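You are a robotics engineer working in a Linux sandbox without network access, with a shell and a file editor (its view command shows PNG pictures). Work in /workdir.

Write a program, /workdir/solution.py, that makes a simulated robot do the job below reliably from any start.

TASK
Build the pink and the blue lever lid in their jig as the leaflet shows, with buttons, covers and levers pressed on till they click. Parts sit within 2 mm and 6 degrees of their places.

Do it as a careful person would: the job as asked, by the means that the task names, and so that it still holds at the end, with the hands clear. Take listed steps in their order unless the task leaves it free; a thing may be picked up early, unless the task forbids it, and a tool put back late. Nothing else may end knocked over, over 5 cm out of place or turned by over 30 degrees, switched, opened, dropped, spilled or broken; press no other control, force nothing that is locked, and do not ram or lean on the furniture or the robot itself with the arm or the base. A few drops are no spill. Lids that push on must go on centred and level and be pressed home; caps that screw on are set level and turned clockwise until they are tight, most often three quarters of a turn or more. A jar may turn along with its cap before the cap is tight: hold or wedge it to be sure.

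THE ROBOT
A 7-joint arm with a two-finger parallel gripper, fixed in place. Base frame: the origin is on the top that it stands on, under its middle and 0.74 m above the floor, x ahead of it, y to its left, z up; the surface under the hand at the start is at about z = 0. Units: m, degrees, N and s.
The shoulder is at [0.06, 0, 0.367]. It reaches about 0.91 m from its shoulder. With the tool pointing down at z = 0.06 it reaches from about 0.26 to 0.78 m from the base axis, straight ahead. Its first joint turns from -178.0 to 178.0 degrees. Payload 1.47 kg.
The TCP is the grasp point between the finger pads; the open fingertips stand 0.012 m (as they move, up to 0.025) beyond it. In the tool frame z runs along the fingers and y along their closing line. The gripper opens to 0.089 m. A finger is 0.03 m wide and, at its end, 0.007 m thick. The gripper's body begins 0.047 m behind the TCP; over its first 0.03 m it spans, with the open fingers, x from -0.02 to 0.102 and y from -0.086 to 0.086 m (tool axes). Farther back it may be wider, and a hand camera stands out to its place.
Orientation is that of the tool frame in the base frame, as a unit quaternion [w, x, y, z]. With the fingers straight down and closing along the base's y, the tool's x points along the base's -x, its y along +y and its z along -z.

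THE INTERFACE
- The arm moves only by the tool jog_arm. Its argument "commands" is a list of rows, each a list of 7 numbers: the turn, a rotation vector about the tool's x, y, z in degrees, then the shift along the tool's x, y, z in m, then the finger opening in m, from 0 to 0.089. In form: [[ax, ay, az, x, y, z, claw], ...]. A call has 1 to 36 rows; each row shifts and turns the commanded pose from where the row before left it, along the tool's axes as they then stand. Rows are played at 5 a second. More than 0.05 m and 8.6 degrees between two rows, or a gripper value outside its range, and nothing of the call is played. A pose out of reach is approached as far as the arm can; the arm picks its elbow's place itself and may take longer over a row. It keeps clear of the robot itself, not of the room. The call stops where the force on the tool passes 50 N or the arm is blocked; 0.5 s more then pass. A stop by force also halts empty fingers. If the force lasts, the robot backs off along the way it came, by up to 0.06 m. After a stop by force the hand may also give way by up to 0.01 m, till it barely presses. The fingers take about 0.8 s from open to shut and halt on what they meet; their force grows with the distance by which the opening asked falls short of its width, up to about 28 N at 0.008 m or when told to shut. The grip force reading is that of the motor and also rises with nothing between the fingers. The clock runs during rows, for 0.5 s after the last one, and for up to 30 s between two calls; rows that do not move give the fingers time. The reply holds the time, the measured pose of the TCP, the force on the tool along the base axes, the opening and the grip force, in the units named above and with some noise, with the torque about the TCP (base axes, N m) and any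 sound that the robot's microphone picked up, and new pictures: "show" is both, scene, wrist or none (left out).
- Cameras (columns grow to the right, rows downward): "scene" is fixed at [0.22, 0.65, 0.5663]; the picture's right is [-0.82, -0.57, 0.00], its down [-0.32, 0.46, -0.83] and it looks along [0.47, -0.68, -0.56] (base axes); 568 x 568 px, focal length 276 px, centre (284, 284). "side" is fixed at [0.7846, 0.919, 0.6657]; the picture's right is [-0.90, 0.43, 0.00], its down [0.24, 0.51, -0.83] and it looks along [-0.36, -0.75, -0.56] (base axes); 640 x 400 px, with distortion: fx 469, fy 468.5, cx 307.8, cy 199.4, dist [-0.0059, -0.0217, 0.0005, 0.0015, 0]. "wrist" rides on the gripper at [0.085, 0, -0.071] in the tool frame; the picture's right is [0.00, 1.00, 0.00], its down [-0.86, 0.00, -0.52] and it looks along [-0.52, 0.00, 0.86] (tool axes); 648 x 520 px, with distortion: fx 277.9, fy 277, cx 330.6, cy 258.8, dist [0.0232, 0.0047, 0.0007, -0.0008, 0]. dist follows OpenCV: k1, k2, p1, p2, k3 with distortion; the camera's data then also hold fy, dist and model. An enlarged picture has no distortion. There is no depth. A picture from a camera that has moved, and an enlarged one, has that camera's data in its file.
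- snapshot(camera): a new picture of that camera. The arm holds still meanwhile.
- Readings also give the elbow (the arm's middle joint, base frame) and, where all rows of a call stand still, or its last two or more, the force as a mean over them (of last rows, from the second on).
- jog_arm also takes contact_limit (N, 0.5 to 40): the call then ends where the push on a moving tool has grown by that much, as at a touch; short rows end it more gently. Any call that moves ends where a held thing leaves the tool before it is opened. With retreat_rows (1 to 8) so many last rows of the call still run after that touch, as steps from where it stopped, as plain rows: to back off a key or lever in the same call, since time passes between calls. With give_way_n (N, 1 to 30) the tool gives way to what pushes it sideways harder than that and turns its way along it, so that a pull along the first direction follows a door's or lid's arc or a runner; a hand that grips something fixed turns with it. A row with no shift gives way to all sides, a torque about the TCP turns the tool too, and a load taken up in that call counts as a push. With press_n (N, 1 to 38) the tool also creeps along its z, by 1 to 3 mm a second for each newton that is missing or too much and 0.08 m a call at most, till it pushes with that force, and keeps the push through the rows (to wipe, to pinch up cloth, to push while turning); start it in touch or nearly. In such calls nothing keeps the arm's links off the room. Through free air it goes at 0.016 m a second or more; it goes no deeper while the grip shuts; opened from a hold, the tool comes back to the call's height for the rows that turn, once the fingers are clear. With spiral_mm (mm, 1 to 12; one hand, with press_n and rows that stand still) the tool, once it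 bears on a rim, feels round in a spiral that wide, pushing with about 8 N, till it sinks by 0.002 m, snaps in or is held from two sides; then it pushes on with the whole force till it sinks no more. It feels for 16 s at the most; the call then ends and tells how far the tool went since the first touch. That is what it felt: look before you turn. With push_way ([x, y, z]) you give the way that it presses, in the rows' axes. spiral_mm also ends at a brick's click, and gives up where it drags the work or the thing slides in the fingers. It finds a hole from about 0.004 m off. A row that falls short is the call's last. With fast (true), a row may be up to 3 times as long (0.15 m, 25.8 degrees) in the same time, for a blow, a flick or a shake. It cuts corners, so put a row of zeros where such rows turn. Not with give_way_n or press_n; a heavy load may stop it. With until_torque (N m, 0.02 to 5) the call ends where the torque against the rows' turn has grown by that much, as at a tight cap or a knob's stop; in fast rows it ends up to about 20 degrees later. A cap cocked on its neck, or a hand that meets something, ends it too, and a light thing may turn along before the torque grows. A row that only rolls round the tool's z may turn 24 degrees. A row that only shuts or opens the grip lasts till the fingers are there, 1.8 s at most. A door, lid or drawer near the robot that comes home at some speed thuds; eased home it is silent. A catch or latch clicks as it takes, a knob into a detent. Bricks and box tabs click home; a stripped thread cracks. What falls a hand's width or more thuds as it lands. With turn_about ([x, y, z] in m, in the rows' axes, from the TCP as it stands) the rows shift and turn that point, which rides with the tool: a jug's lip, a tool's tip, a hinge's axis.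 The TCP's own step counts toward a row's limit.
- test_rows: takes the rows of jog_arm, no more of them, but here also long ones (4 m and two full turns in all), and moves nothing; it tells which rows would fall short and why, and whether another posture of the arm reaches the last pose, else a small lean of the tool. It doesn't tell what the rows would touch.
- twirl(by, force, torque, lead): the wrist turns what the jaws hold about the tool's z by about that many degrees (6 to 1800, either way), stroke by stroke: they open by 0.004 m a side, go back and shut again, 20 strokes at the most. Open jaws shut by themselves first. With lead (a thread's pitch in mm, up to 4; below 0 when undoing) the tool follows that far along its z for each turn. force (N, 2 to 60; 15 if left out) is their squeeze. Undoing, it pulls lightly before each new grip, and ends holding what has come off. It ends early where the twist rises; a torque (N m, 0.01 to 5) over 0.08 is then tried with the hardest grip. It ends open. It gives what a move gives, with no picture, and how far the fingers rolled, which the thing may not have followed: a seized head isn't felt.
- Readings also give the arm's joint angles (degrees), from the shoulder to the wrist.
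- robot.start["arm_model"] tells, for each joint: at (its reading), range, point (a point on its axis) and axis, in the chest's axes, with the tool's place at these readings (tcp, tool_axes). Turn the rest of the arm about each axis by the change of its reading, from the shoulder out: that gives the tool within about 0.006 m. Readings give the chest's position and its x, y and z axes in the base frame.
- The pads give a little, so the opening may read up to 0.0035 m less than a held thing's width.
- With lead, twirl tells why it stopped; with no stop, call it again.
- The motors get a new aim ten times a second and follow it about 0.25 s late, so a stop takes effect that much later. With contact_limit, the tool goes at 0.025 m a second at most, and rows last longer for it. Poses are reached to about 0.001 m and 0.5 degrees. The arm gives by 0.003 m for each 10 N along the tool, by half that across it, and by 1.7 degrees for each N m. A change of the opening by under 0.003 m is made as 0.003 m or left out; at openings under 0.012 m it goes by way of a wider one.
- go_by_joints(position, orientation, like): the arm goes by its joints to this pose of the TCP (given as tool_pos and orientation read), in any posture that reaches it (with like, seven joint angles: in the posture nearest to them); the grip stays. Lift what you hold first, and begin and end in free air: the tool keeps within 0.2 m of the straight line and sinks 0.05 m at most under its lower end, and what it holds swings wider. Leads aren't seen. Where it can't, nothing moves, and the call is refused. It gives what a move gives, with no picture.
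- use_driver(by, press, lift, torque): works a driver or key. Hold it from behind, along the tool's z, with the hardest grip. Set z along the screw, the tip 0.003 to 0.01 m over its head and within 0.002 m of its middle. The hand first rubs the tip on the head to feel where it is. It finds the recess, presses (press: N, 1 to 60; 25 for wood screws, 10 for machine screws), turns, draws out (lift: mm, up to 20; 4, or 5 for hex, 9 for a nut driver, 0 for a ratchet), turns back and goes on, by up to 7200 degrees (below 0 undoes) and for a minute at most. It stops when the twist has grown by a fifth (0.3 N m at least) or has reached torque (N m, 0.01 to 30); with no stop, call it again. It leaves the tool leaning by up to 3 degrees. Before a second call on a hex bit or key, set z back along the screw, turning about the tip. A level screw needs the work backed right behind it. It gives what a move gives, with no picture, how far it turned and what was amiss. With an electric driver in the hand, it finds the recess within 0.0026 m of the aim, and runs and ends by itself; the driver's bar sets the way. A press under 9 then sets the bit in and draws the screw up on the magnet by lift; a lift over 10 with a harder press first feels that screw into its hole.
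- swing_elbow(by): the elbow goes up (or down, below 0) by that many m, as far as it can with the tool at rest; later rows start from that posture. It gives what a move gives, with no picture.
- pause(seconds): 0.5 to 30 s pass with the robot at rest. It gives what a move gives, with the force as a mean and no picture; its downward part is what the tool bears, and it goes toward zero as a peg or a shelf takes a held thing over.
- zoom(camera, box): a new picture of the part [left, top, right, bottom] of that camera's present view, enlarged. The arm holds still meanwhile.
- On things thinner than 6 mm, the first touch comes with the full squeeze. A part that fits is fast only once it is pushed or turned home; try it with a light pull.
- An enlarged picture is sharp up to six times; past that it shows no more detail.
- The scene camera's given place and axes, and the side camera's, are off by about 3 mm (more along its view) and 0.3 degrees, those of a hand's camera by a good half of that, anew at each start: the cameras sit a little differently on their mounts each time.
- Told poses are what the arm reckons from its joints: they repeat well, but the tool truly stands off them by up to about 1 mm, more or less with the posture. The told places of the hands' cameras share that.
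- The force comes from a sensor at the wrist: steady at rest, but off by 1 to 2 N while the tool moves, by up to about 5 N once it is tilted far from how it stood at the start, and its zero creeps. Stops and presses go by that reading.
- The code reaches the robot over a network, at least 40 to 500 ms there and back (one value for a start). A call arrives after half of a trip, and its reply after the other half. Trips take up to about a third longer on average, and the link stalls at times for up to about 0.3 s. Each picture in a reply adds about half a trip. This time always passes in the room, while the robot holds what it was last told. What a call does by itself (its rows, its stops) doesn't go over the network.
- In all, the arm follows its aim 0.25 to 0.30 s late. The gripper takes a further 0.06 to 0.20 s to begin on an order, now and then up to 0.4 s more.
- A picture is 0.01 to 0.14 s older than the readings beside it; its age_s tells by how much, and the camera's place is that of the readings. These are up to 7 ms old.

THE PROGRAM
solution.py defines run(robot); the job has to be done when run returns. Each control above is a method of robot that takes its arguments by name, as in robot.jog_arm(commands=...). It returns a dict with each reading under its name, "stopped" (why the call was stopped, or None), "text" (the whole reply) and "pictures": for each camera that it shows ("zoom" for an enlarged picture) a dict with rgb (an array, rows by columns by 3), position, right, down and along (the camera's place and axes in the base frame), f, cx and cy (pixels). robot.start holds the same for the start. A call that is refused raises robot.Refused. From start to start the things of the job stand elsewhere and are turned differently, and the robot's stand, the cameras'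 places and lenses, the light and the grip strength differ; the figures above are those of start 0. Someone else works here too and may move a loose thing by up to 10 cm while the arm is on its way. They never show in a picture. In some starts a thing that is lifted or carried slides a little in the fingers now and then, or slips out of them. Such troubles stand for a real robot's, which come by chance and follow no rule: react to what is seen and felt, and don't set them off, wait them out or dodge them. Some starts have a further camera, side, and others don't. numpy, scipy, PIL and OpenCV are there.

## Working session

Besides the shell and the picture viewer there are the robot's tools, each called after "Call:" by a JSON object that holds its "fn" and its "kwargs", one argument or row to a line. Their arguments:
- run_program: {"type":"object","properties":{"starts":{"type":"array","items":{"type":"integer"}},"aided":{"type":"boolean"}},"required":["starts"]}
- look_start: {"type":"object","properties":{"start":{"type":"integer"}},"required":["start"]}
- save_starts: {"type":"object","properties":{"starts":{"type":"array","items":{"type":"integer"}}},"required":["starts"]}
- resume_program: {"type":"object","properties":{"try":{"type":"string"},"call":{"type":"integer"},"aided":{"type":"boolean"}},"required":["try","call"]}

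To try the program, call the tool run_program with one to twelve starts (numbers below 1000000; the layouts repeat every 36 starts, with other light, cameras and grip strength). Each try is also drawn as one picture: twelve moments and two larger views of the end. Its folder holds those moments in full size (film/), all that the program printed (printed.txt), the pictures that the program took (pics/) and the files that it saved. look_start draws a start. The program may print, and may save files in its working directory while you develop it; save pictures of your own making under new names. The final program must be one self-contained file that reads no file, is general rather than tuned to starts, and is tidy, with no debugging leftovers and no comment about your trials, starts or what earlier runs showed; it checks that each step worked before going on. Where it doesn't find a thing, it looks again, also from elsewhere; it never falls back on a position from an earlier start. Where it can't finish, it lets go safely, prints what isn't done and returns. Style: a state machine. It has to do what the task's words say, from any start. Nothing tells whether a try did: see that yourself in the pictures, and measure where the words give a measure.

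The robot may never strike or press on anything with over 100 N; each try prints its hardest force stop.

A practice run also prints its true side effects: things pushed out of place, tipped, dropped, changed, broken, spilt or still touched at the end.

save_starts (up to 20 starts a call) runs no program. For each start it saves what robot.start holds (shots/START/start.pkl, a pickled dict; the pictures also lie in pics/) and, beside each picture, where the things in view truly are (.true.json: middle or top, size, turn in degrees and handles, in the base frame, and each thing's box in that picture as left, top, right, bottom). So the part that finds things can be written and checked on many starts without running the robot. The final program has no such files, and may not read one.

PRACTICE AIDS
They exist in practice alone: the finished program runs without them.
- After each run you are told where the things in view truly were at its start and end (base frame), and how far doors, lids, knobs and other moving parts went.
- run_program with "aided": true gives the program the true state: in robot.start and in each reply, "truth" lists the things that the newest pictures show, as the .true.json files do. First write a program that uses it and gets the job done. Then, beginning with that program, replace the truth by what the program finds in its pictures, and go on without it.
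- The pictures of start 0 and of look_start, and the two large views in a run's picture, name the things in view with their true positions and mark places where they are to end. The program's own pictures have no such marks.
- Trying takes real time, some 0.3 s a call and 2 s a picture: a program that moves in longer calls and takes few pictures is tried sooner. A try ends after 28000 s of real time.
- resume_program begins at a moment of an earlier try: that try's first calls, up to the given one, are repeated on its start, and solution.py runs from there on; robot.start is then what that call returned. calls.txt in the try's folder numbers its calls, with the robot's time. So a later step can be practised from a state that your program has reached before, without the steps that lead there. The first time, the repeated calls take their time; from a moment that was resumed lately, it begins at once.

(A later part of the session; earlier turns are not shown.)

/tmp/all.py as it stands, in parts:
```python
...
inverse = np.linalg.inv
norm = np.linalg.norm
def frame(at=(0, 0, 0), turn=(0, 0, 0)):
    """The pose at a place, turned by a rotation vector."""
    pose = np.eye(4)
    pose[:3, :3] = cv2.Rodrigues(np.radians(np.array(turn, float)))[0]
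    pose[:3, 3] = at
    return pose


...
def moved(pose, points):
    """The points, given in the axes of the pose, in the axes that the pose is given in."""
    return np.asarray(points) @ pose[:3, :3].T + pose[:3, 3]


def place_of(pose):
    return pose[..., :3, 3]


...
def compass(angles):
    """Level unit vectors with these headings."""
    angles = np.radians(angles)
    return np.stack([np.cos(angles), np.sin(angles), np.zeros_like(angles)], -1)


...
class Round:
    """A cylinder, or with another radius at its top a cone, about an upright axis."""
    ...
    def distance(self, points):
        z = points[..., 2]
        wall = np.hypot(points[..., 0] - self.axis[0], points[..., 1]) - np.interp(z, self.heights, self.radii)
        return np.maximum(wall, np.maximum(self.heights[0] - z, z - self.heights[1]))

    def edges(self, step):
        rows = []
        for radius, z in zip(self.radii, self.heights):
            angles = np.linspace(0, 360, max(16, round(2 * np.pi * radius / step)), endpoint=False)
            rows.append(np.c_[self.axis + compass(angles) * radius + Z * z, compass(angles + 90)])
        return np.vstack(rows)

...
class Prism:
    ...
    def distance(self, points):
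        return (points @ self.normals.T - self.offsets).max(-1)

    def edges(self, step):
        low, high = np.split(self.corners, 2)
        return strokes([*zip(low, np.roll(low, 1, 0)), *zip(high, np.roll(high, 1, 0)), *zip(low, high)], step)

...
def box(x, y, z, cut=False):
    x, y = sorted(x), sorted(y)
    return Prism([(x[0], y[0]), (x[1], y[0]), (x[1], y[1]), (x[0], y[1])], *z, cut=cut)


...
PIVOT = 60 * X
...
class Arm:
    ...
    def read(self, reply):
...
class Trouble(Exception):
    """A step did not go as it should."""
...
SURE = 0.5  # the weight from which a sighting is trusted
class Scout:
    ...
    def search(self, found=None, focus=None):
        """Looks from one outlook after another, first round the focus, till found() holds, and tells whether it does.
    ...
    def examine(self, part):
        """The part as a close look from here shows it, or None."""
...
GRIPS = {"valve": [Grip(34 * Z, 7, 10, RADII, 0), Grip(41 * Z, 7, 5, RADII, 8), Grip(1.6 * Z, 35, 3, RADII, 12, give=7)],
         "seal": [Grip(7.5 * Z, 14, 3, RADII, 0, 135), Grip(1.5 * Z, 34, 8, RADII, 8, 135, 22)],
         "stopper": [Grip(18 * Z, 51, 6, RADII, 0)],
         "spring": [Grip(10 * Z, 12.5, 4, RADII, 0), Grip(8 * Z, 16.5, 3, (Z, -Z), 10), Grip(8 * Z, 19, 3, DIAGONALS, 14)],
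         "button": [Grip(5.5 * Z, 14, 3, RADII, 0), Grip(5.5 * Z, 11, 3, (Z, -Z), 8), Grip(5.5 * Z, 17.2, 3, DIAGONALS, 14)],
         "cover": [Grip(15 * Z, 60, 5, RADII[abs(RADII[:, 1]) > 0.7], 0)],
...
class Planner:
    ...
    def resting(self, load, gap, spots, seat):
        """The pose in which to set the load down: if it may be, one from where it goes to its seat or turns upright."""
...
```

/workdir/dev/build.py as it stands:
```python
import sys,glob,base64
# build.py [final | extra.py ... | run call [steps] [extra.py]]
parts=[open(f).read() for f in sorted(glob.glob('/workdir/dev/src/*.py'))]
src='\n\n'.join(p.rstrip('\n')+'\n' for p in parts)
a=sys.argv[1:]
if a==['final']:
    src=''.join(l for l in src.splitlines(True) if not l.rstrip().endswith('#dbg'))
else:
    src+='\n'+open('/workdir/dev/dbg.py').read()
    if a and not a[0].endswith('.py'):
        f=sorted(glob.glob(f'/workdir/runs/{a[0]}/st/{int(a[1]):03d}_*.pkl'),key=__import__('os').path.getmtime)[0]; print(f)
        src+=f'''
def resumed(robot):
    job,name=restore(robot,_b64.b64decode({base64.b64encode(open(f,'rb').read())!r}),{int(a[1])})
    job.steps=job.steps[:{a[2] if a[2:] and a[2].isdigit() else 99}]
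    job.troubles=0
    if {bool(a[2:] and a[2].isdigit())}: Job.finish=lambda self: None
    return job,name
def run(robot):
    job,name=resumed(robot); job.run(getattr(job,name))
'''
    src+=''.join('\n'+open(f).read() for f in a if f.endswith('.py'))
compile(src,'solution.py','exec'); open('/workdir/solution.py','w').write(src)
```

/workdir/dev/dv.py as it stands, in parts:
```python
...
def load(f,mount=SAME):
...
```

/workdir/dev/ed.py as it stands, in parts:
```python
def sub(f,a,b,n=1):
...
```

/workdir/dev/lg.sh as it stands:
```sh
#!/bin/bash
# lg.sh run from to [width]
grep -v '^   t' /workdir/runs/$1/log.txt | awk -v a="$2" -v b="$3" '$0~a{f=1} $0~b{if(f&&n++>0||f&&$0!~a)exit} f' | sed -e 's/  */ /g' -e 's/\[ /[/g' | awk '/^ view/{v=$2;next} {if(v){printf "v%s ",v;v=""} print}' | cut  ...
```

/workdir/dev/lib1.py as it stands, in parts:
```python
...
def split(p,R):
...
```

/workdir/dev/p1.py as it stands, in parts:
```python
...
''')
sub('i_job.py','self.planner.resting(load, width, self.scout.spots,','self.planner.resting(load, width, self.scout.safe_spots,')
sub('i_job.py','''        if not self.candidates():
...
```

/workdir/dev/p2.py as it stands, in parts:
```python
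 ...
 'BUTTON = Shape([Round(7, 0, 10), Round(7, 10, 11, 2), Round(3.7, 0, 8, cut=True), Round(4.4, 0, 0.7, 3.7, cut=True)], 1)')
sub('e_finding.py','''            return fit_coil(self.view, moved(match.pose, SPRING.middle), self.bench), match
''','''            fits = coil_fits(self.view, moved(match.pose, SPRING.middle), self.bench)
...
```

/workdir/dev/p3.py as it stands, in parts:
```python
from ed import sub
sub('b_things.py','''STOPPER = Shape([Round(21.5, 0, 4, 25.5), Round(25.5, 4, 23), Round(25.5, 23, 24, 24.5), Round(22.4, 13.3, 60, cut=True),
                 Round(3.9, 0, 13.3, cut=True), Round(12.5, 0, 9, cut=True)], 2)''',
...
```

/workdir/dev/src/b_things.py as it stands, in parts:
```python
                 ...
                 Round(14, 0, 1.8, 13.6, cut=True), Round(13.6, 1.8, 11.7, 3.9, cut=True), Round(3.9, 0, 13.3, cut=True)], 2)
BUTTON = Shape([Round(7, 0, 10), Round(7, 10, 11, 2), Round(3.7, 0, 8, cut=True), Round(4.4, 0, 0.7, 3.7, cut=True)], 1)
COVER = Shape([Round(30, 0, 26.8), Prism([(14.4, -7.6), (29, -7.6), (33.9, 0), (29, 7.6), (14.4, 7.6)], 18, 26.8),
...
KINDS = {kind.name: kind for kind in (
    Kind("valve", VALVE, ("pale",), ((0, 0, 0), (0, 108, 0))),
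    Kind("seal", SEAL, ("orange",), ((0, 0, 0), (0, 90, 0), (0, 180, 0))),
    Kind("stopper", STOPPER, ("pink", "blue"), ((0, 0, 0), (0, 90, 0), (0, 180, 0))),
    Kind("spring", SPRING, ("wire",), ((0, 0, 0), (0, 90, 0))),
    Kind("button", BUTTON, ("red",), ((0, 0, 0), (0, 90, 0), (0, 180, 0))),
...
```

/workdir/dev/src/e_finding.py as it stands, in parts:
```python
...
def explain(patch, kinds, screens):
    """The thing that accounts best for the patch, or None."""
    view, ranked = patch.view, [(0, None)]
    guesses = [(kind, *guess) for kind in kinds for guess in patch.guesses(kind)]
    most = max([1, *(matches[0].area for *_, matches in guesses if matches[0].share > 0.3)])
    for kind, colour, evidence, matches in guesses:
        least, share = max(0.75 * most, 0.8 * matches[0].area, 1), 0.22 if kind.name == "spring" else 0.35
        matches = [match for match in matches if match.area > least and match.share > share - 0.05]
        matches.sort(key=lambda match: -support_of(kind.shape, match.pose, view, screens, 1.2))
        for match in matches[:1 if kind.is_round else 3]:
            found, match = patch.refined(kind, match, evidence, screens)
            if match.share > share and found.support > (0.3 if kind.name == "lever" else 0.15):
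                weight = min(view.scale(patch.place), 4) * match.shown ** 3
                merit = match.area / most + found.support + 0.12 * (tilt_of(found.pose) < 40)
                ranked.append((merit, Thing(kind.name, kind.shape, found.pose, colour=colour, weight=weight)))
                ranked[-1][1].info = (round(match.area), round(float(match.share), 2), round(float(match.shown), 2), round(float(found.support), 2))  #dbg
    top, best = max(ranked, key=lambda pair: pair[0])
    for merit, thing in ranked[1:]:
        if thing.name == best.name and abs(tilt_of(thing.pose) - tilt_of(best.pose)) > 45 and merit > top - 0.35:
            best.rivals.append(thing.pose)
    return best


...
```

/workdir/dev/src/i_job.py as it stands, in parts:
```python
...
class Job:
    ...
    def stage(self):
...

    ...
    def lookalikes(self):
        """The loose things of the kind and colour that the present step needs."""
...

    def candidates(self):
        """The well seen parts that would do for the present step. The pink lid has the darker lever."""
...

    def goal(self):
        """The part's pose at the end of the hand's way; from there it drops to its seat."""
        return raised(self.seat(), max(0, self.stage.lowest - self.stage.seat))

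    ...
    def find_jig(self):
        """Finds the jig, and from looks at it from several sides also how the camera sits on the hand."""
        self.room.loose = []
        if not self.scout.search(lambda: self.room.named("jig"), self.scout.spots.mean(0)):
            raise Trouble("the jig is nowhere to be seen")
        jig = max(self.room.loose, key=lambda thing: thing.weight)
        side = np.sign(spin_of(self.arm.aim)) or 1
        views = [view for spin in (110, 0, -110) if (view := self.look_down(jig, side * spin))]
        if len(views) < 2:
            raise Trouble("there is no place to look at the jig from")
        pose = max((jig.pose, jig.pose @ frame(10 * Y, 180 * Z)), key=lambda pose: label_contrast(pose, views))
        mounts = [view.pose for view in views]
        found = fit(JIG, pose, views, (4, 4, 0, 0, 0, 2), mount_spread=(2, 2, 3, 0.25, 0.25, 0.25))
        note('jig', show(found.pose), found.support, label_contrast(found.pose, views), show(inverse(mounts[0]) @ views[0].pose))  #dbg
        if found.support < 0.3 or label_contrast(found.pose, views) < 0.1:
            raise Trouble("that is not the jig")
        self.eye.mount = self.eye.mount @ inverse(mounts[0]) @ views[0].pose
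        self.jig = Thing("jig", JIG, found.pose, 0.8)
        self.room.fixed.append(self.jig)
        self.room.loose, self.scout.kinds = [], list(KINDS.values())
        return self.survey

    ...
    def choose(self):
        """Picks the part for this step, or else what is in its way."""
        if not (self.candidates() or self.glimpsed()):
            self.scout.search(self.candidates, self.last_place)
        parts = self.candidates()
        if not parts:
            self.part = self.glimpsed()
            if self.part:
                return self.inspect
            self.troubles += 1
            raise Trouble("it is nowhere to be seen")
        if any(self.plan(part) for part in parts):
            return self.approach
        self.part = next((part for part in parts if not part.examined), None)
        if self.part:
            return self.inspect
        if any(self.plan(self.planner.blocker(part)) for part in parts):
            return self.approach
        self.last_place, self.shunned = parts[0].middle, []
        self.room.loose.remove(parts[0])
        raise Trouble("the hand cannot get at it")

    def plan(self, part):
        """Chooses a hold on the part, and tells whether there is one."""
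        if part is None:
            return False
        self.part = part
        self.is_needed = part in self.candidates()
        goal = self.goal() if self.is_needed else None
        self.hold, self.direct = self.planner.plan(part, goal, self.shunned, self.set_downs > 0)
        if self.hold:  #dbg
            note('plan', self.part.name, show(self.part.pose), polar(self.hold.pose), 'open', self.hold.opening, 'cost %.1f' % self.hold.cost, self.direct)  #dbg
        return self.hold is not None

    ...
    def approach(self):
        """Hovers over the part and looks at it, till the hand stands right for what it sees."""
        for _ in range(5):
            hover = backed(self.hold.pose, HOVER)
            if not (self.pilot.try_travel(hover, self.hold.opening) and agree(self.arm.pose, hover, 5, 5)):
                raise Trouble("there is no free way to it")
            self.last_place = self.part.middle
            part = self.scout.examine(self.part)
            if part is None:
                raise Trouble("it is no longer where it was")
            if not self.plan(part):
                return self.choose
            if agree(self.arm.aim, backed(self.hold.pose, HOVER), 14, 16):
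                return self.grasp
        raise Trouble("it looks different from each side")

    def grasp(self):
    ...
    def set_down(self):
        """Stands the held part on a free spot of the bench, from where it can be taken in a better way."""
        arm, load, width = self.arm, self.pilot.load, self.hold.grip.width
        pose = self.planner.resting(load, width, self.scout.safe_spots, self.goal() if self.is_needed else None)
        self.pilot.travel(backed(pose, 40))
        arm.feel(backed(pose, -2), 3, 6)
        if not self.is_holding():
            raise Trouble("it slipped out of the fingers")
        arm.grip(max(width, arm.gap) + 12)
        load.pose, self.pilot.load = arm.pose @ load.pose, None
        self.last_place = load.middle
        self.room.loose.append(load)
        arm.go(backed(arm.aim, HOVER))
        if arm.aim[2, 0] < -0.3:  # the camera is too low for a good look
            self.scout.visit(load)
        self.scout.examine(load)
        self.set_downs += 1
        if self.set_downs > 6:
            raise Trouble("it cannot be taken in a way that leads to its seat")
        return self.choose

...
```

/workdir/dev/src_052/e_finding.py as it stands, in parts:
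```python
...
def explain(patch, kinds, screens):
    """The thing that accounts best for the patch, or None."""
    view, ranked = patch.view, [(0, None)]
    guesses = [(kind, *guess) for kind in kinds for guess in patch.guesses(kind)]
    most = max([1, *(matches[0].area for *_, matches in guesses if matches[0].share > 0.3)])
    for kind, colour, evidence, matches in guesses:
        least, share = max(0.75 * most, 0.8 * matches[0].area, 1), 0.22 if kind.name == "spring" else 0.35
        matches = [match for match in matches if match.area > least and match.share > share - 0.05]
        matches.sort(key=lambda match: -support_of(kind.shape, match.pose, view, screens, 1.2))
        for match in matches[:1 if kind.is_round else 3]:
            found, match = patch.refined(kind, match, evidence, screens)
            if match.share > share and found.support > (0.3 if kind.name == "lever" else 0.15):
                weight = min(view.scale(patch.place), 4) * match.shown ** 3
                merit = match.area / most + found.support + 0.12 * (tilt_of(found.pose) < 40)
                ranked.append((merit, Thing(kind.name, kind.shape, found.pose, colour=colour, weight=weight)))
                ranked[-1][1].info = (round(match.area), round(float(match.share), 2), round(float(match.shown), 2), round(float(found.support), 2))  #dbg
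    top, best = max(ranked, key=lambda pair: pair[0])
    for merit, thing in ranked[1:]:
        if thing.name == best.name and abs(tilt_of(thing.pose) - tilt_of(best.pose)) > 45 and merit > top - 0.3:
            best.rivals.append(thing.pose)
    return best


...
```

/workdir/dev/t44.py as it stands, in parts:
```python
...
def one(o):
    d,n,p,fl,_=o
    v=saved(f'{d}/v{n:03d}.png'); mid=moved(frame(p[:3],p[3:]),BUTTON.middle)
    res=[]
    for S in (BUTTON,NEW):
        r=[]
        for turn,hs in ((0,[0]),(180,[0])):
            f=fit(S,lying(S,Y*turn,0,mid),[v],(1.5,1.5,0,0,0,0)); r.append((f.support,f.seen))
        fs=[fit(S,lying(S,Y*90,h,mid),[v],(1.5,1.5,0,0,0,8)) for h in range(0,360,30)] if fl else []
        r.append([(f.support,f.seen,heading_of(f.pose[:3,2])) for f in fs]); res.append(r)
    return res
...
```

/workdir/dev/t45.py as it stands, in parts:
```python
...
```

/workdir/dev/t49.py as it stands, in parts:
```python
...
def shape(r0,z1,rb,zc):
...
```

```bash
cd /workdir/dev; cat > p4.py <<'EOF'
from ed import sub
sub('b_things.py','''Round(4.4, 0, 0.7, 3.7, cut=True)], 1)''','''Round(4.4, 0, 0.7, 3.7, cut=True)], 1,
               Round(7, 7.75, 8.05).edges(1.5))''')
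sub('i_job.py','''        """Hovers over the part and looks at it, till the hand stands right for what it sees."""
        for _ in range(5):''','''        """Hovers over the part and looks at it, and again if what it sees calls for another hold."""
        for _ in range(4):''')
sub('i_job.py','''                return self.grasp
        raise Trouble("it looks different from each side")
''','''                break
        return self.grasp
''')
sub('i_job.py','''        """Picks the part for this step, or else what is in its way."""
''','''        """Picks the part for this step, or else what is in its way or what it may be leaning on."""
        if self.troubles >= 3 and self.plan(self.neighbour()):
            return self.approach
''')
sub('i_job.py','''    def goal(self):
''','''    def neighbour(self):
        """Another well seen part right beside the place where the needed one last was, or None."""
        others = [thing for thing in self.room.loose if thing.name in GRIPS and thing.weight > SURE and thing not in self.lookalikes()]
        reach = KINDS[self.stage.part].shape.radius
        return next((thing for thing in others if norm(thing.middle - self.last_place) < thing.shape.radius + reach), None)

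    def goal(self):
''')
EOF
python3 p4.py; sed -i 's/for S in (BUTTON,NEW)/for S in (NEW,BUTTON)/' t44.py; python3 t44.py; python3 t45.py; grep -n "last_place" src/i_job.py
```

```text
upright [[  0.    0.1   0.2   0.3   0.4]
 [-24.1   6.3  11.9  15.1  19.4]]
upright [[ -0.    0.1   0.2   0.2   0.3]
 [-20.3  10.   17.2  20.9  32.7]]
33:        self.scout = self.jig = self.part = self.hold = self.last_place = None
103:        return next((thing for thing in others if norm(thing.middle - self.last_place) < thing.shape.radius + reach), None)
180:            self.scout.search(self.candidates, self.last_place)
195:        self.last_place, self.shunned = parts[0].middle, []
213:        self.last_place = self.part.middle
225:            self.last_place = self.part.middle
269:        self.last_place = load.middle
378:        self.last_place = self.part.middle
448:            self.pilot.load, self.last_place = None, place_of(arm.pose)
```

View /tmp/a.png

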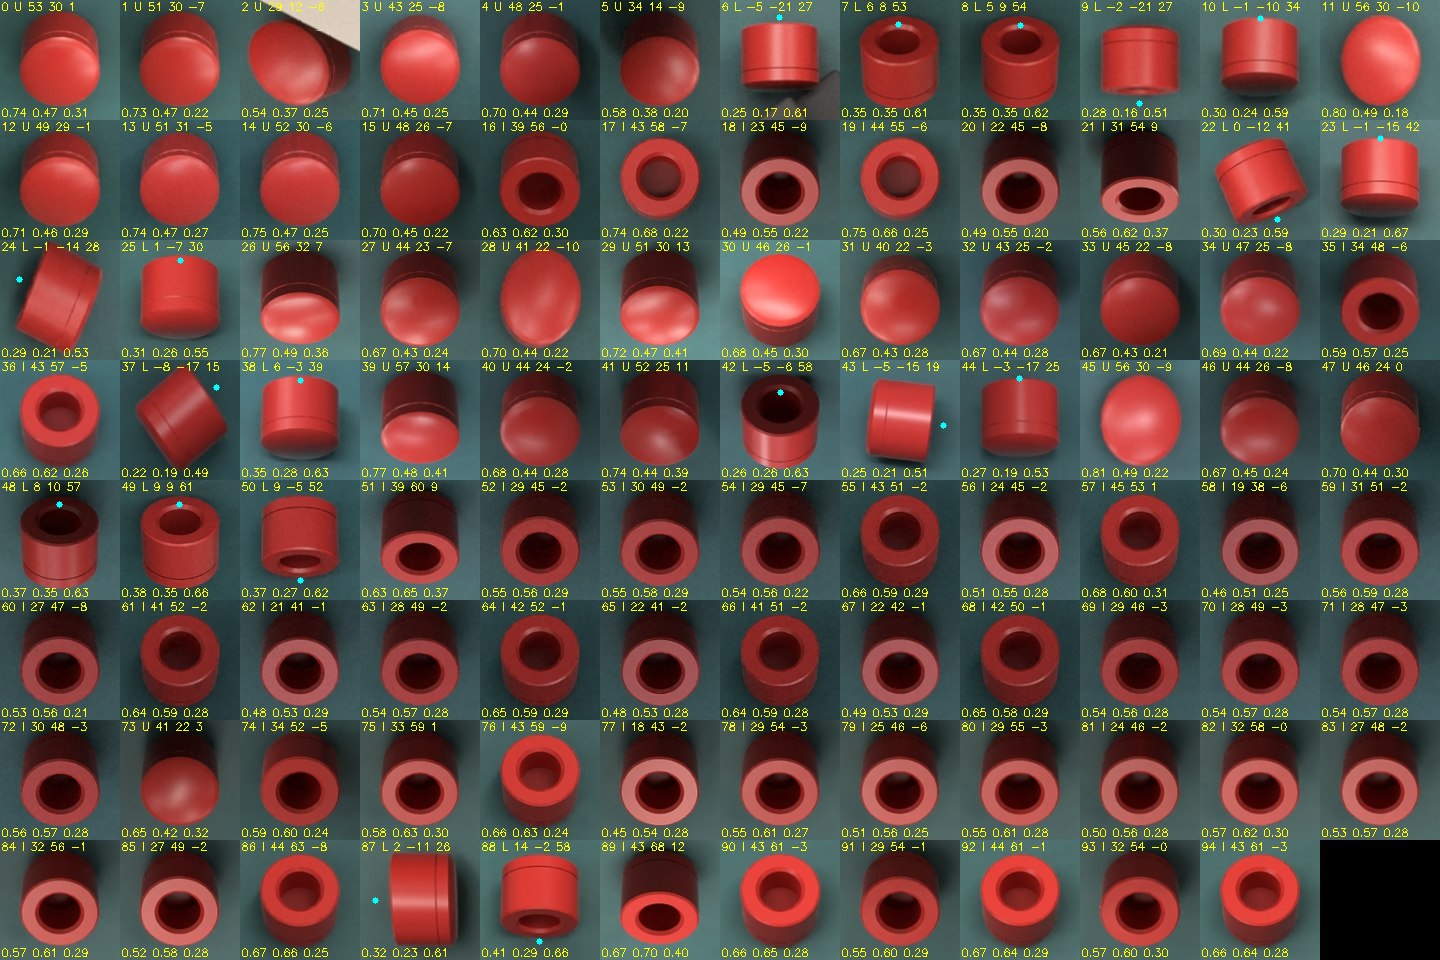

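```bash
cd /workdir/dev; cat > p5.py <<'EOF'
from ed import sub
sub('e_finding.py','merit > top - 0.35:','merit > top - 0.3:')
sub('i_job.py','''            self.last_place = self.part.middle
            part = self.scout.examine(self.part)
''','''            part = self.scout.examine(self.part)
''')
sub('i_job.py','''        self.is_needed = part in self.candidates()
''','''        self.is_needed = part in self.candidates()
        if self.is_needed:
            self.last_place = part.middle
''')
sub('i_job.py','''        pose = self.planner.resting(load, width, self.scout.safe_spots, self.goal() if self.is_needed else None)
''','''        spots = self.scout.safe_spots
        if self.is_needed:
            pose = self.planner.resting(load, width, spots, self.goal())
            self.last_place = place_of(pose)
        else:
            pose = self.planner.resting(load, width, spots[norm(spots - self.last_place, axis=1) > 120], None)
''')
sub('i_job.py','''        self.last_place = load.middle
''','')
sub('i_job.py','''        self.room.fixed.append(self.jig)
''','''        self.room.fixed.append(self.jig)
        self.last_place = self.jig.middle
''')
EOF
python3 p5.py; python3 smoke.py | wc -l; python3 build.py 056_start69 178 2
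```

```text
40
/workdir/runs/056_start69/st/178_choose.pkl
```

Call:
{"fn": "resume_program", "kwargs": {
  "try": "056_start69",
  "call": 178
}}

```text
start 69: the program ran to its end; ended at 634 s after 188 calls; force stops 0; side effects: none; picture: runs/057_start69/film.png
truly, at the start (base frame, m): lid valve middle [0.567, -0.32, 0.023], turned -162.0 degrees; valve seal middle [0.422, -0.364, 0.006], turned -100.0 degrees; lid stopper middle [0.493, -0.367, 0.012], turned 148.0 degrees; valve spring middle [0.552, -0.383, 0.008], turned 70.0 degrees; lid valve middle [0.339, -0.363, 0.023], turned -157.0 degrees; valve seal middle [0.095, -0.244, 0.006], turned -34.0 degrees; lid stopper middle [0.189, -0.242, 0.012], turned 118.0 degrees; valve spring middle [0.265, -0.362, 0.008], turned 81.0 degrees; valve button middle [0.611, -0.401, 0.006], turned 165.0 degrees; lid cover middle [0.651, -0.172, 0.014], turned 115.0 degrees; lid lever middle [0.427, -0.45, 0.005], turned 168.0 degrees; valve button middle [0.042, -0.31, 0.006], turned -142.0 degrees; lid cover middle [0.15, -0.413, 0.014], turned -165.0 degrees; lid lever middle [0.059, -0.513, 0.005], turned -135.0 degrees; leaflet middle [0.36, -0.579, 0.133], turned 180.0 degrees
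truly, at the end (base frame, m): lid valve middle [0.305, -0.265, 0.035], turned -176.0 degrees; valve seal middle [0.415, -0.265, 0.022], turned -91.0 degrees; lid stopper middle [0.415, -0.266, 0.032], turned 126.0 degrees; valve spring middle [0.552, -0.383, 0.008], turned 70.0 degrees; lid valve middle [0.415, -0.265, 0.035], turned -137.0 degrees; valve seal middle [0.305, -0.265, 0.022], turned -7.0 degrees; lid stopper middle [0.305, -0.265, 0.032], turned 128.0 degrees; valve spring middle [0.265, -0.362, 0.008], turned 81.0 degrees; valve button middle [0.611, -0.401, 0.006], turned 165.0 degrees; lid cover middle [0.631, -0.049, 0.014], turned 40.0 degrees; lid lever middle [0.427, -0.45, 0.005], turned 168.0 degrees; valve button middle [0.042, -0.31, 0.006], turned -142.0 degrees; lid cover middle [0.15, -0.413, 0.014], turned -165.0 degrees; lid lever middle [0.059, -0.513, 0.005], turned -135.0 degrees; leaflet middle [0.36, -0.579, 0.133], turned 180.0 degrees
stopper of the pink lid: it is no longer where it was
stopper of the pink lid: it is no longer where it was
stopper of the pink lid: it is no longer where it was
stopper of the pink lid: it is no longer where it was
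```

```bash
cd /workdir/dev; ./lg.sh 057_start69 'STATE choose' 'STATE next_step' 150 | grep -v '^STATE \(recover\|approach\)' | head -60
```

```text
STATE choose stopper pink 141 s call 178
v34  seen rest black [661.1 -406.4 0. 0. 0. 89.6] (1483, 0.88, 1.0, 0.46) w1.5; button red [612.1 -401.6 0. 0. 0. 0. ] (216, 0.95, 1.0, 0.67) w1.4; sp
v35  seen cover pink [655.8 -172. -0. 0. 0. 115.1] (3376, 0.92, 1.0, 0.58) w1.5; stopper pink [619.1 -176.4 0. 0. 0. 0. ] (1573, 0.98, 0.65, 0.22) w0.
v36  seen stopper blue [190.4 -241.3 0. 0. 0. 0. ] (2408, 0.98, 1.0, 0.69) w1.4; spring wire [266.5 -361.6 0. 0. 0. -60. ] (187, 0.95, 1.0, 0.48) w1.4
v37  seen cover blue [153.4 -413.2 -0. -0. -0. -165.6] (3298, 0.87, 1.0, 0.79) w1.8; rest black [61.8 -407.5 0. -0. -0. -90.1] (1499, 0.9, 1.0, 0.55) 
v38  seen doubts [655. -169.] [620. -170.]
v39  seen cover pink [655.6 -170.2 -0. 0. 0. 115.2] (3111, 0.89, 1.0, 0.49) w4.0; stopper pink [636.1 -160.2 25.5 111.4 28.1 -111.4] (1297, 0.86, 0.59
plan stopper [636.1 -160.2 25.5 111.4 28.1 -111.4] [-18.1 571.4 45.7 14.5 -13.8 -133.6] open 65 cost 27.2 False
v40  seen cover pink [634. -163.1 0. 0. 0. 14.5] (3119, 0.9, 1.0, 0.16) w4.0; cover pink [655.3 -172.5 0. 0. 0. 115.5] (791, 0.44, 0.3, 0.46) w0.1; do
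 follow [635.2 -161.6 25.5 112.5 26.6 -112.5] 0.08
TROUBLE it is no longer where it was 
STATE choose stopper pink 197 s call 206
v41  seen cover pink [652.8 -168.9 -0. 0. 0. 6.6] (3042, 0.9, 1.0, 0.22) w1.5; stopper pink [614.2 -170.1 0. 0. 0. 0. ] (1236, 0.79, 0.65, 0.24) w0.4;
v42  seen doubts
v43  seen rest black [659.7 -406.1 0. 0. 0. -89.5] (1695, 0.92, 1.0, 0.43) w1.8; stopper pink [619.2 -162.9 0. 0. 0. 0. ] (1487, 0.95, 0.66, 0.28) w0.
v44  seen cover pink [654.7 -171.4 -0. 0. 0. 115.3] (3250, 0.92, 1.0, 0.64) w1.6; stopper pink [617.5 -169. 0. 0. 0. 0. ] (1635, 0.98, 0.66, 0.28) w0.
v45  seen stopper blue [189.9 -241.2 0. 0. 0. 0. ] (2203, 0.83, 1.0, 0.63) w1.5; lever pale [428.7 -450.7 0.3 7. 0.4 167.5] (836, 0.8, 1.0, 0.72) w1.4
v46  seen rest black [60.4 -407.2 0. -0. -0. -90.2] (1265, 0.84, 1.0, 0.6) w1.4; lever pale [60.7 -513.2 1.3 -6. -2.5 -135.4] (962, 0.89, 1.0, 0.59) w
v47  seen stopper blue [189.2 -242.6 0. 0. 0. 0. ] (1561, 0.55, 1.0, 0.6) w1.4; button red [41.9 -311.3 0. 0. 0. 0. ] (211, 0.93, 1.0, 0.74) w1.8; dou
v48  seen lever pale [426.8 -450.1 0.8 6.9 0.6 167.8] (948, 0.93, 1.0, 0.61) w1.3; button red [611.4 -401.6 0. 0. 0. 0. ] (204, 0.99, 1.0, 0.88) w1.9;
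v49  seen doubts [655. -169.] [619. -189.]
v50  seen cover pink [656.3 -169.9 -0. 0. 0. 115.5] (3061, 0.88, 1.0, 0.47) w4.0; stopper pink [636.8 -159.9 25.5 111.4 28.2 -111.4] (1220, 0.81, 0.59
plan stopper [636.8 -159.9 25.5 111.4 28.2 -111.4] [-18.1 572.1 45.7 14.5 -13.8 46.5] open 65 cost 28.2 False
v51  seen cover pink [655.3 -172.3 0. 0. 0. 115.3] (3094, 0.82, 1.0, 0.52) w3.6; stopper pink [626.4 -172.9 25.5 -125.2 4.4 125.2] (1621, 0.96, 0.94, 
v52  lies [628.6 -172.9 25.5 -125.5 3.8 125.5] 0.16 -103; [603.6 -172.3 25.5 0.2 90. -0.2] 0.15 -95;
plan stopper [603.6 -172.3 25.5 0.2 90. -0.2] [-17. 589.5 44.9 -4. 13.4 16.8] open 65 cost 30.0 False
v53  seen cover pink [648. -168.1 0. 0. 0. -66.2] (3278, 0.86, 0.95, 0.2) w3.5; button red [669.1 -198.2 7. -84.5 58. 84.5] (56, 0.64, 0.4, 0.47) w0.3
 follow [602.3 -171.8 25.5 -0.4 90. 0.4] 0.13
TROUBLE it is no longer where it was 
STATE choose stopper pink 279 s call 253
v54  seen cover pink [655.6 -171.7 -0. 0. 0. 115.5] (3393, 0.9, 1.0, 0.68) w1.7; stopper pink [618.4 -170.8 0. 0. 0. 0. ] (1578, 0.98, 0.63, 0.23) w0.
v55  seen cover pink [655.4 -171.8 -0. 0. 0. 116.1] (3503, 0.96, 1.0, 0.66) w1.4; stopper pink [621. -171.8 0. 0. 0. 0. ] (1110, 0.87, 0.45, 0.26) w0.
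v56  seen stopper blue [188.8 -241.8 0. 0. 0. 0. ] (2496, 0.95, 1.0, 0.68) w1.3; doubts
v57  seen lever pale [426. -447.1 -3.7 11.2 -1. 167.9] (1120, 0.95, 1.0, 0.62) w1.7; rest black [659.5 -406.3 0. 0. 0. 89.8] (1271, 0.82, 1.0, 0.6) w1
v58  seen cover blue [153.9 -411.8 -0. -0. -0. -165.2] (2699, 0.78, 1.0, 0.74) w1.4; rest black [62. -406.3 0. 0. 0. -89.6] (1460, 0.89, 1.0, 0.42) w1
v59  seen stopper blue [191.1 -240.8 0. 0. 0. 0. ] (1504, 0.51, 1.0, 0.51) w3.3; doubts
v60  seen rest black [59.2 -406.8 0. 0. 0. 89.5] (991, 0.68, 1.0, 0.61) w1.1; button red [43.1 -310.7 0. 0. 0. 0. ] (194, 0.83, 1.0, 0.69) w1.2 (old);
v61  seen cover pink [654.9 -171.3 -0. 0. 0. 115.3] (3261, 0.93, 1.0, 0.61) w1.6; stopper pink [617.6 -169.4 0. 0. 0. 0. ] (1648, 0.98, 0.66, 0.27) w0
v62  seen cover pink [655.8 -171.1 -0. 0. 0. 115.2] (3096, 0.9, 1.0, 0.61) w1.2; rest black [660.1 -406.8 0. 0. 0. 89.4] (1693, 0.92, 1.0, 0.44) w1.8;
plan stopper [626. -177.9 25.5 -103.5 38.6 103.5] [-16.3 567.5 42.9 1.7 3.6 -24.6] open 65 cost 45.9 False
v63  seen cover pink [655.7 -172.1 0. 0. 0. 114.9] (3779, 0.93, 1.0, 0.55) w4.0; stopper pink [634.5 -174.2 25.5 -122.7 9.4 122.7] (1508, 0.92, 0.66, 
v64  lies [634.5 -174.1 25.5 -123. 8.9 123. ] 0.15 -119; [607.8 -168.5 25.5 10. 89.6 -10. ] 0.17 -88;
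plan stopper [607.8 -168.5 25.5 10. 89.6 -10. ] [-17. 585.8 48. 3.3 -44.9 4.3] open 58 cost 63.0 False
v65  seen cover pink [621.3 -172.9 0. -0. -0. -141.6] (2750, 0.76, 1.0, 0.15) w3.6; cover pink [655.3 -173.5 0. 0. 0. 115.3] (1570, 0.76, 0.56, 0.37) 
 follow [607.5 -170.5 25.5 9.9 89.6 -9.9] 0.11
TROUBLE it is no longer where it was 
STATE choose stopper pink 365 s call 303
plan cover [655.7 -172.1 0. 0. 0. 114.9] [-16.2 630.4 31.8 -0.3 -4. -3.9] open 74 cost 6.8 False
v66  seen cover pink [655.4 -171.9 0. 0. 0. 115.7] (3483, 0.91, 1.0, 0.58) w3.8; doubts [597. -169.]
plan cover [655.4 -171.9 0. 0. 0. 115.7] [-16.2 630.1 31.8 -0.2 -4. -3.2] open 74 cost 6.1 False
STATE grasp stopper pink 381 s call 310
grasped 60.0 [0.2 0.4 -0.3 -0. -0.2 0. ]
STATE set_down stopper pink 389 s call 313
 way Turnover(lean=np.float64(3.8448295570697346), roll=0, tilt=0, cost=0)
v67  seen cover pink [630.2 -51.4 0. 0. 0. 39.9] (3378, 0.93, 1.0, 0.58) w3.8; doubts
STATE choose stopper pink 399 s call 320
plan cover [621.3 -172.9 0. -0. -0. -141.6] [-17.1 587.3 30.8 -0. 0. -84.5] open 74 cost 0.1 False
v68  seen stopper pink [571.2 -172.1 0. 0. 0. 0. ] (2550, 0.98, 1.0, 0.59) w4.0; doubts
 follow [623.4 -172.4 0. -0. -0. -141.3] 0.03
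TROUBLE it is no longer where it was 
```

```bash
cd /workdir/dev; sed -i 's/self.troubles >= 3 and/self.troubles >= 2 and/' src/i_job.py; cat > t55.py <<'EOF'
from dv import *
import re
rows=[]
for d in sorted(glob.glob('/workdir/runs/0*_start*')):
    if not os.path.exists(d+'/log.txt'): continue
    L=open(d+'/log.txt').read().splitlines(); jig=None
    def pos(l):
        p=np.array(re.search(r'\[([^]]*)\]',l)[1].split(),float); return PIVOT+compass(p[0])*p[1]+Z*p[2]
    for i,l in enumerate(L):
        if l.startswith('jig '): p=np.array(re.search(r'\[([^]]*)\]',l)[1].split(),float); jig=frame(p[:3],p[3:])
        if l.startswith('STATE'): st=l.split()
        if l.startswith('grasped'): g=pos(L[i-1]); tg=float(L[i-1].split()[0][1:])
        if l.startswith('   t') and 'left the tool' in l and jig is not None:
            h=pos(l); t=float(l.split()[0][1:]); land=None
            for m in L[i:i+60]:
                if m.startswith('plan '+st[2]): land=np.array(re.search(r'\[([^]]*)\]',m)[1].split(),float)[:3]; break
            J=inverse(jig); pl=box((-99,99),(-44,54),(-500,500))
            rows.append((d[14:],st[1],st[2],round(t-tg,1),round(norm((h-g)[:2])),round(h[2]),round(pl.distance(moved(J,g))),round(pl.distance(moved(J,h))),None if land is None else round(pl.distance(moved(J,land)))))
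print('run state part dt travelled height | plate distance at pick, at slip, landing')
for r in rows: print(*r)
EOF
python3 t55.py
```

```text
run state part dt travelled height | plate distance at pick, at slip, landing
017_start2 carry seal 2.1 0 101 74 74 76
018_start0 grasp valve 1.4 0 109 217 218 181
018_start1 set_down seal 52.0 5 38 76 71 249
018_start1 carry cover 7.1 384 132 343 -34 None
023_start1 insert lever 9.5 488 110 355 -9 None
025_start13 set_down seal 2.5 54 81 329 284 301
025_start13 grasp stopper 1.1 1 94 81 81 86
026_start20 carry spring 4.0 185 104 45 -18 134
029_start20 carry lever 5.2 340 125 231 -9 79
030_start27 carry button 4.6 279 100 94 -41 None
030_start29 carry stopper 4.9 98 107 79 -8 44
030_start30 carry spring 3.9 257 107 154 -35 145
031_start28 grasp valve 1.2 14 109 81 67 58
031_start3 carry valve 13.4 363 91 272 -43 86
032_start3 grasp button 1.1 39 81 207 184 194
035_start33 carry seal 3.6 58 104 167 114 147
036_start36 carry spring 3.9 88 108 87 26 74
036_start43 carry cover 5.2 168 162 254 117 177
037_start41 carry button 3.9 303 100 355 160 138
040_start48 carry lever 3.4 47 110 275 267 247
040_start50 carry lever 4.5 49 117 82 39 23
040_start53 carry spring 5.3 364 103 247 57 152
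043_start63 carry spring 4.5 250 102 304 94 114
043_start63 carry lever 3.9 58 117 283 232 207
043_start68 carry seal 3.5 112 102 103 -10 262
053_start63 carry seal 3.9 315 98 54 222 235
053_start63 carry spring 3.2 94 106 304 221 277
053_start63 set_down spring 5.6 36 75 153 176 104
054_start62 grasp valve 1.2 1 109 79 79 122
054_start62 set_down spring 5.2 120 80 40 106 4
054_start63 carry spring 3.4 221 109 171 -21 164
054_start63 carry button 5.1 382 93 96 66 97
054_start63 carry cover 4.3 87 112 268 324 None
056_start62 carry stopper 3.4 97 112 136 48 98
056_start62 carry button 3.9 187 102 106 -20 224
056_start63 carry cover 8.6 491 137 269 19 187
056_start63 set_down lever 2.6 46 77 110 130 113
056_start63 carry lever 3.4 107 113 190 96 94
```

```bash
cd /workdir/dev && ls -la src && wc -l src/*.py && cat build.py
```

```text
total 128
drwxr-xr-x 2 agent agent  4096 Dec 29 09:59 .
drwxr-xr-x 9 agent agent  4096 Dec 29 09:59 ..
-rw-r--r-- 1 agent agent  8102 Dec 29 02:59 a_geometry.py
-rw-r--r-- 1 agent agent  6677 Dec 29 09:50 b_things.py
-rw-r--r-- 1 agent agent 12721 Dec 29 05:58 c_vision.py
-rw-r--r-- 1 agent agent 10419 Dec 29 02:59 d_arm.py
-rw-r--r-- 1 agent agent 15293 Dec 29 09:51 e_finding.py
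-rw-r--r-- 1 agent agent  7086 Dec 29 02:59 f_moving.py
-rw-r--r-- 1 agent agent  8781 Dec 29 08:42 g_scouting.py
-rw-r--r-- 1 agent agent 13442 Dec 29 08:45 h_holding.py
-rw-r--r-- 1 agent agent 23489 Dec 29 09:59 i_job.py
   209 src/a_geometry.py
   136 src/b_things.py
   237 src/c_vision.py
   218 src/d_arm.py
   259 src/e_finding.py
   148 src/f_moving.py
   147 src/g_scouting.py
   225 src/h_holding.py
   472 src/i_job.py
  2051 total
import sys,glob,base64
# build.py [final | extra.py ... | run call [steps] [extra.py]]
parts=[open(f).read() for f in sorted(glob.glob('/workdir/dev/src/*.py'))]
src='\n\n'.join(p.rstrip('\n')+'\n' for p in parts)
a=sys.argv[1:]
if a==['final']:
    src=''.join(l for l in src.splitlines(True) if not l.rstrip().endswith('#dbg'))
else:
    src+='\n'+open('/workdir/dev/dbg.py').read()
    if a and not a[0].endswith('.py'):
        f=sorted(glob.glob(f'/workdir/runs/{a[0]}/st/{int(a[1]):03d}_*.pkl'),key=__import__('os').path.getmtime)[0]; print(f)
        src+=f'''
def resumed(robot):
    job,name=restore(robot,_b64.b64decode({base64.b64encode(open(f,'rb').read())!r}),{int(a[1])})
    job.steps=job.steps[:{a[2] if a[2:] and a[2].isdigit() else 99}]
    job.troubles=0
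    if {bool(a[2:] and a[2].isdigit())}: Job.finish=lambda self: None
    return job,name
def run(robot):
    job,name=resumed(robot); job.run(getattr(job,name))
'''
    src+=''.join('\n'+open(f).read() for f in a if f.endswith('.py'))
compile(src,'solution.py','exec'); open('/workdir/solution.py','w').write(src)
```

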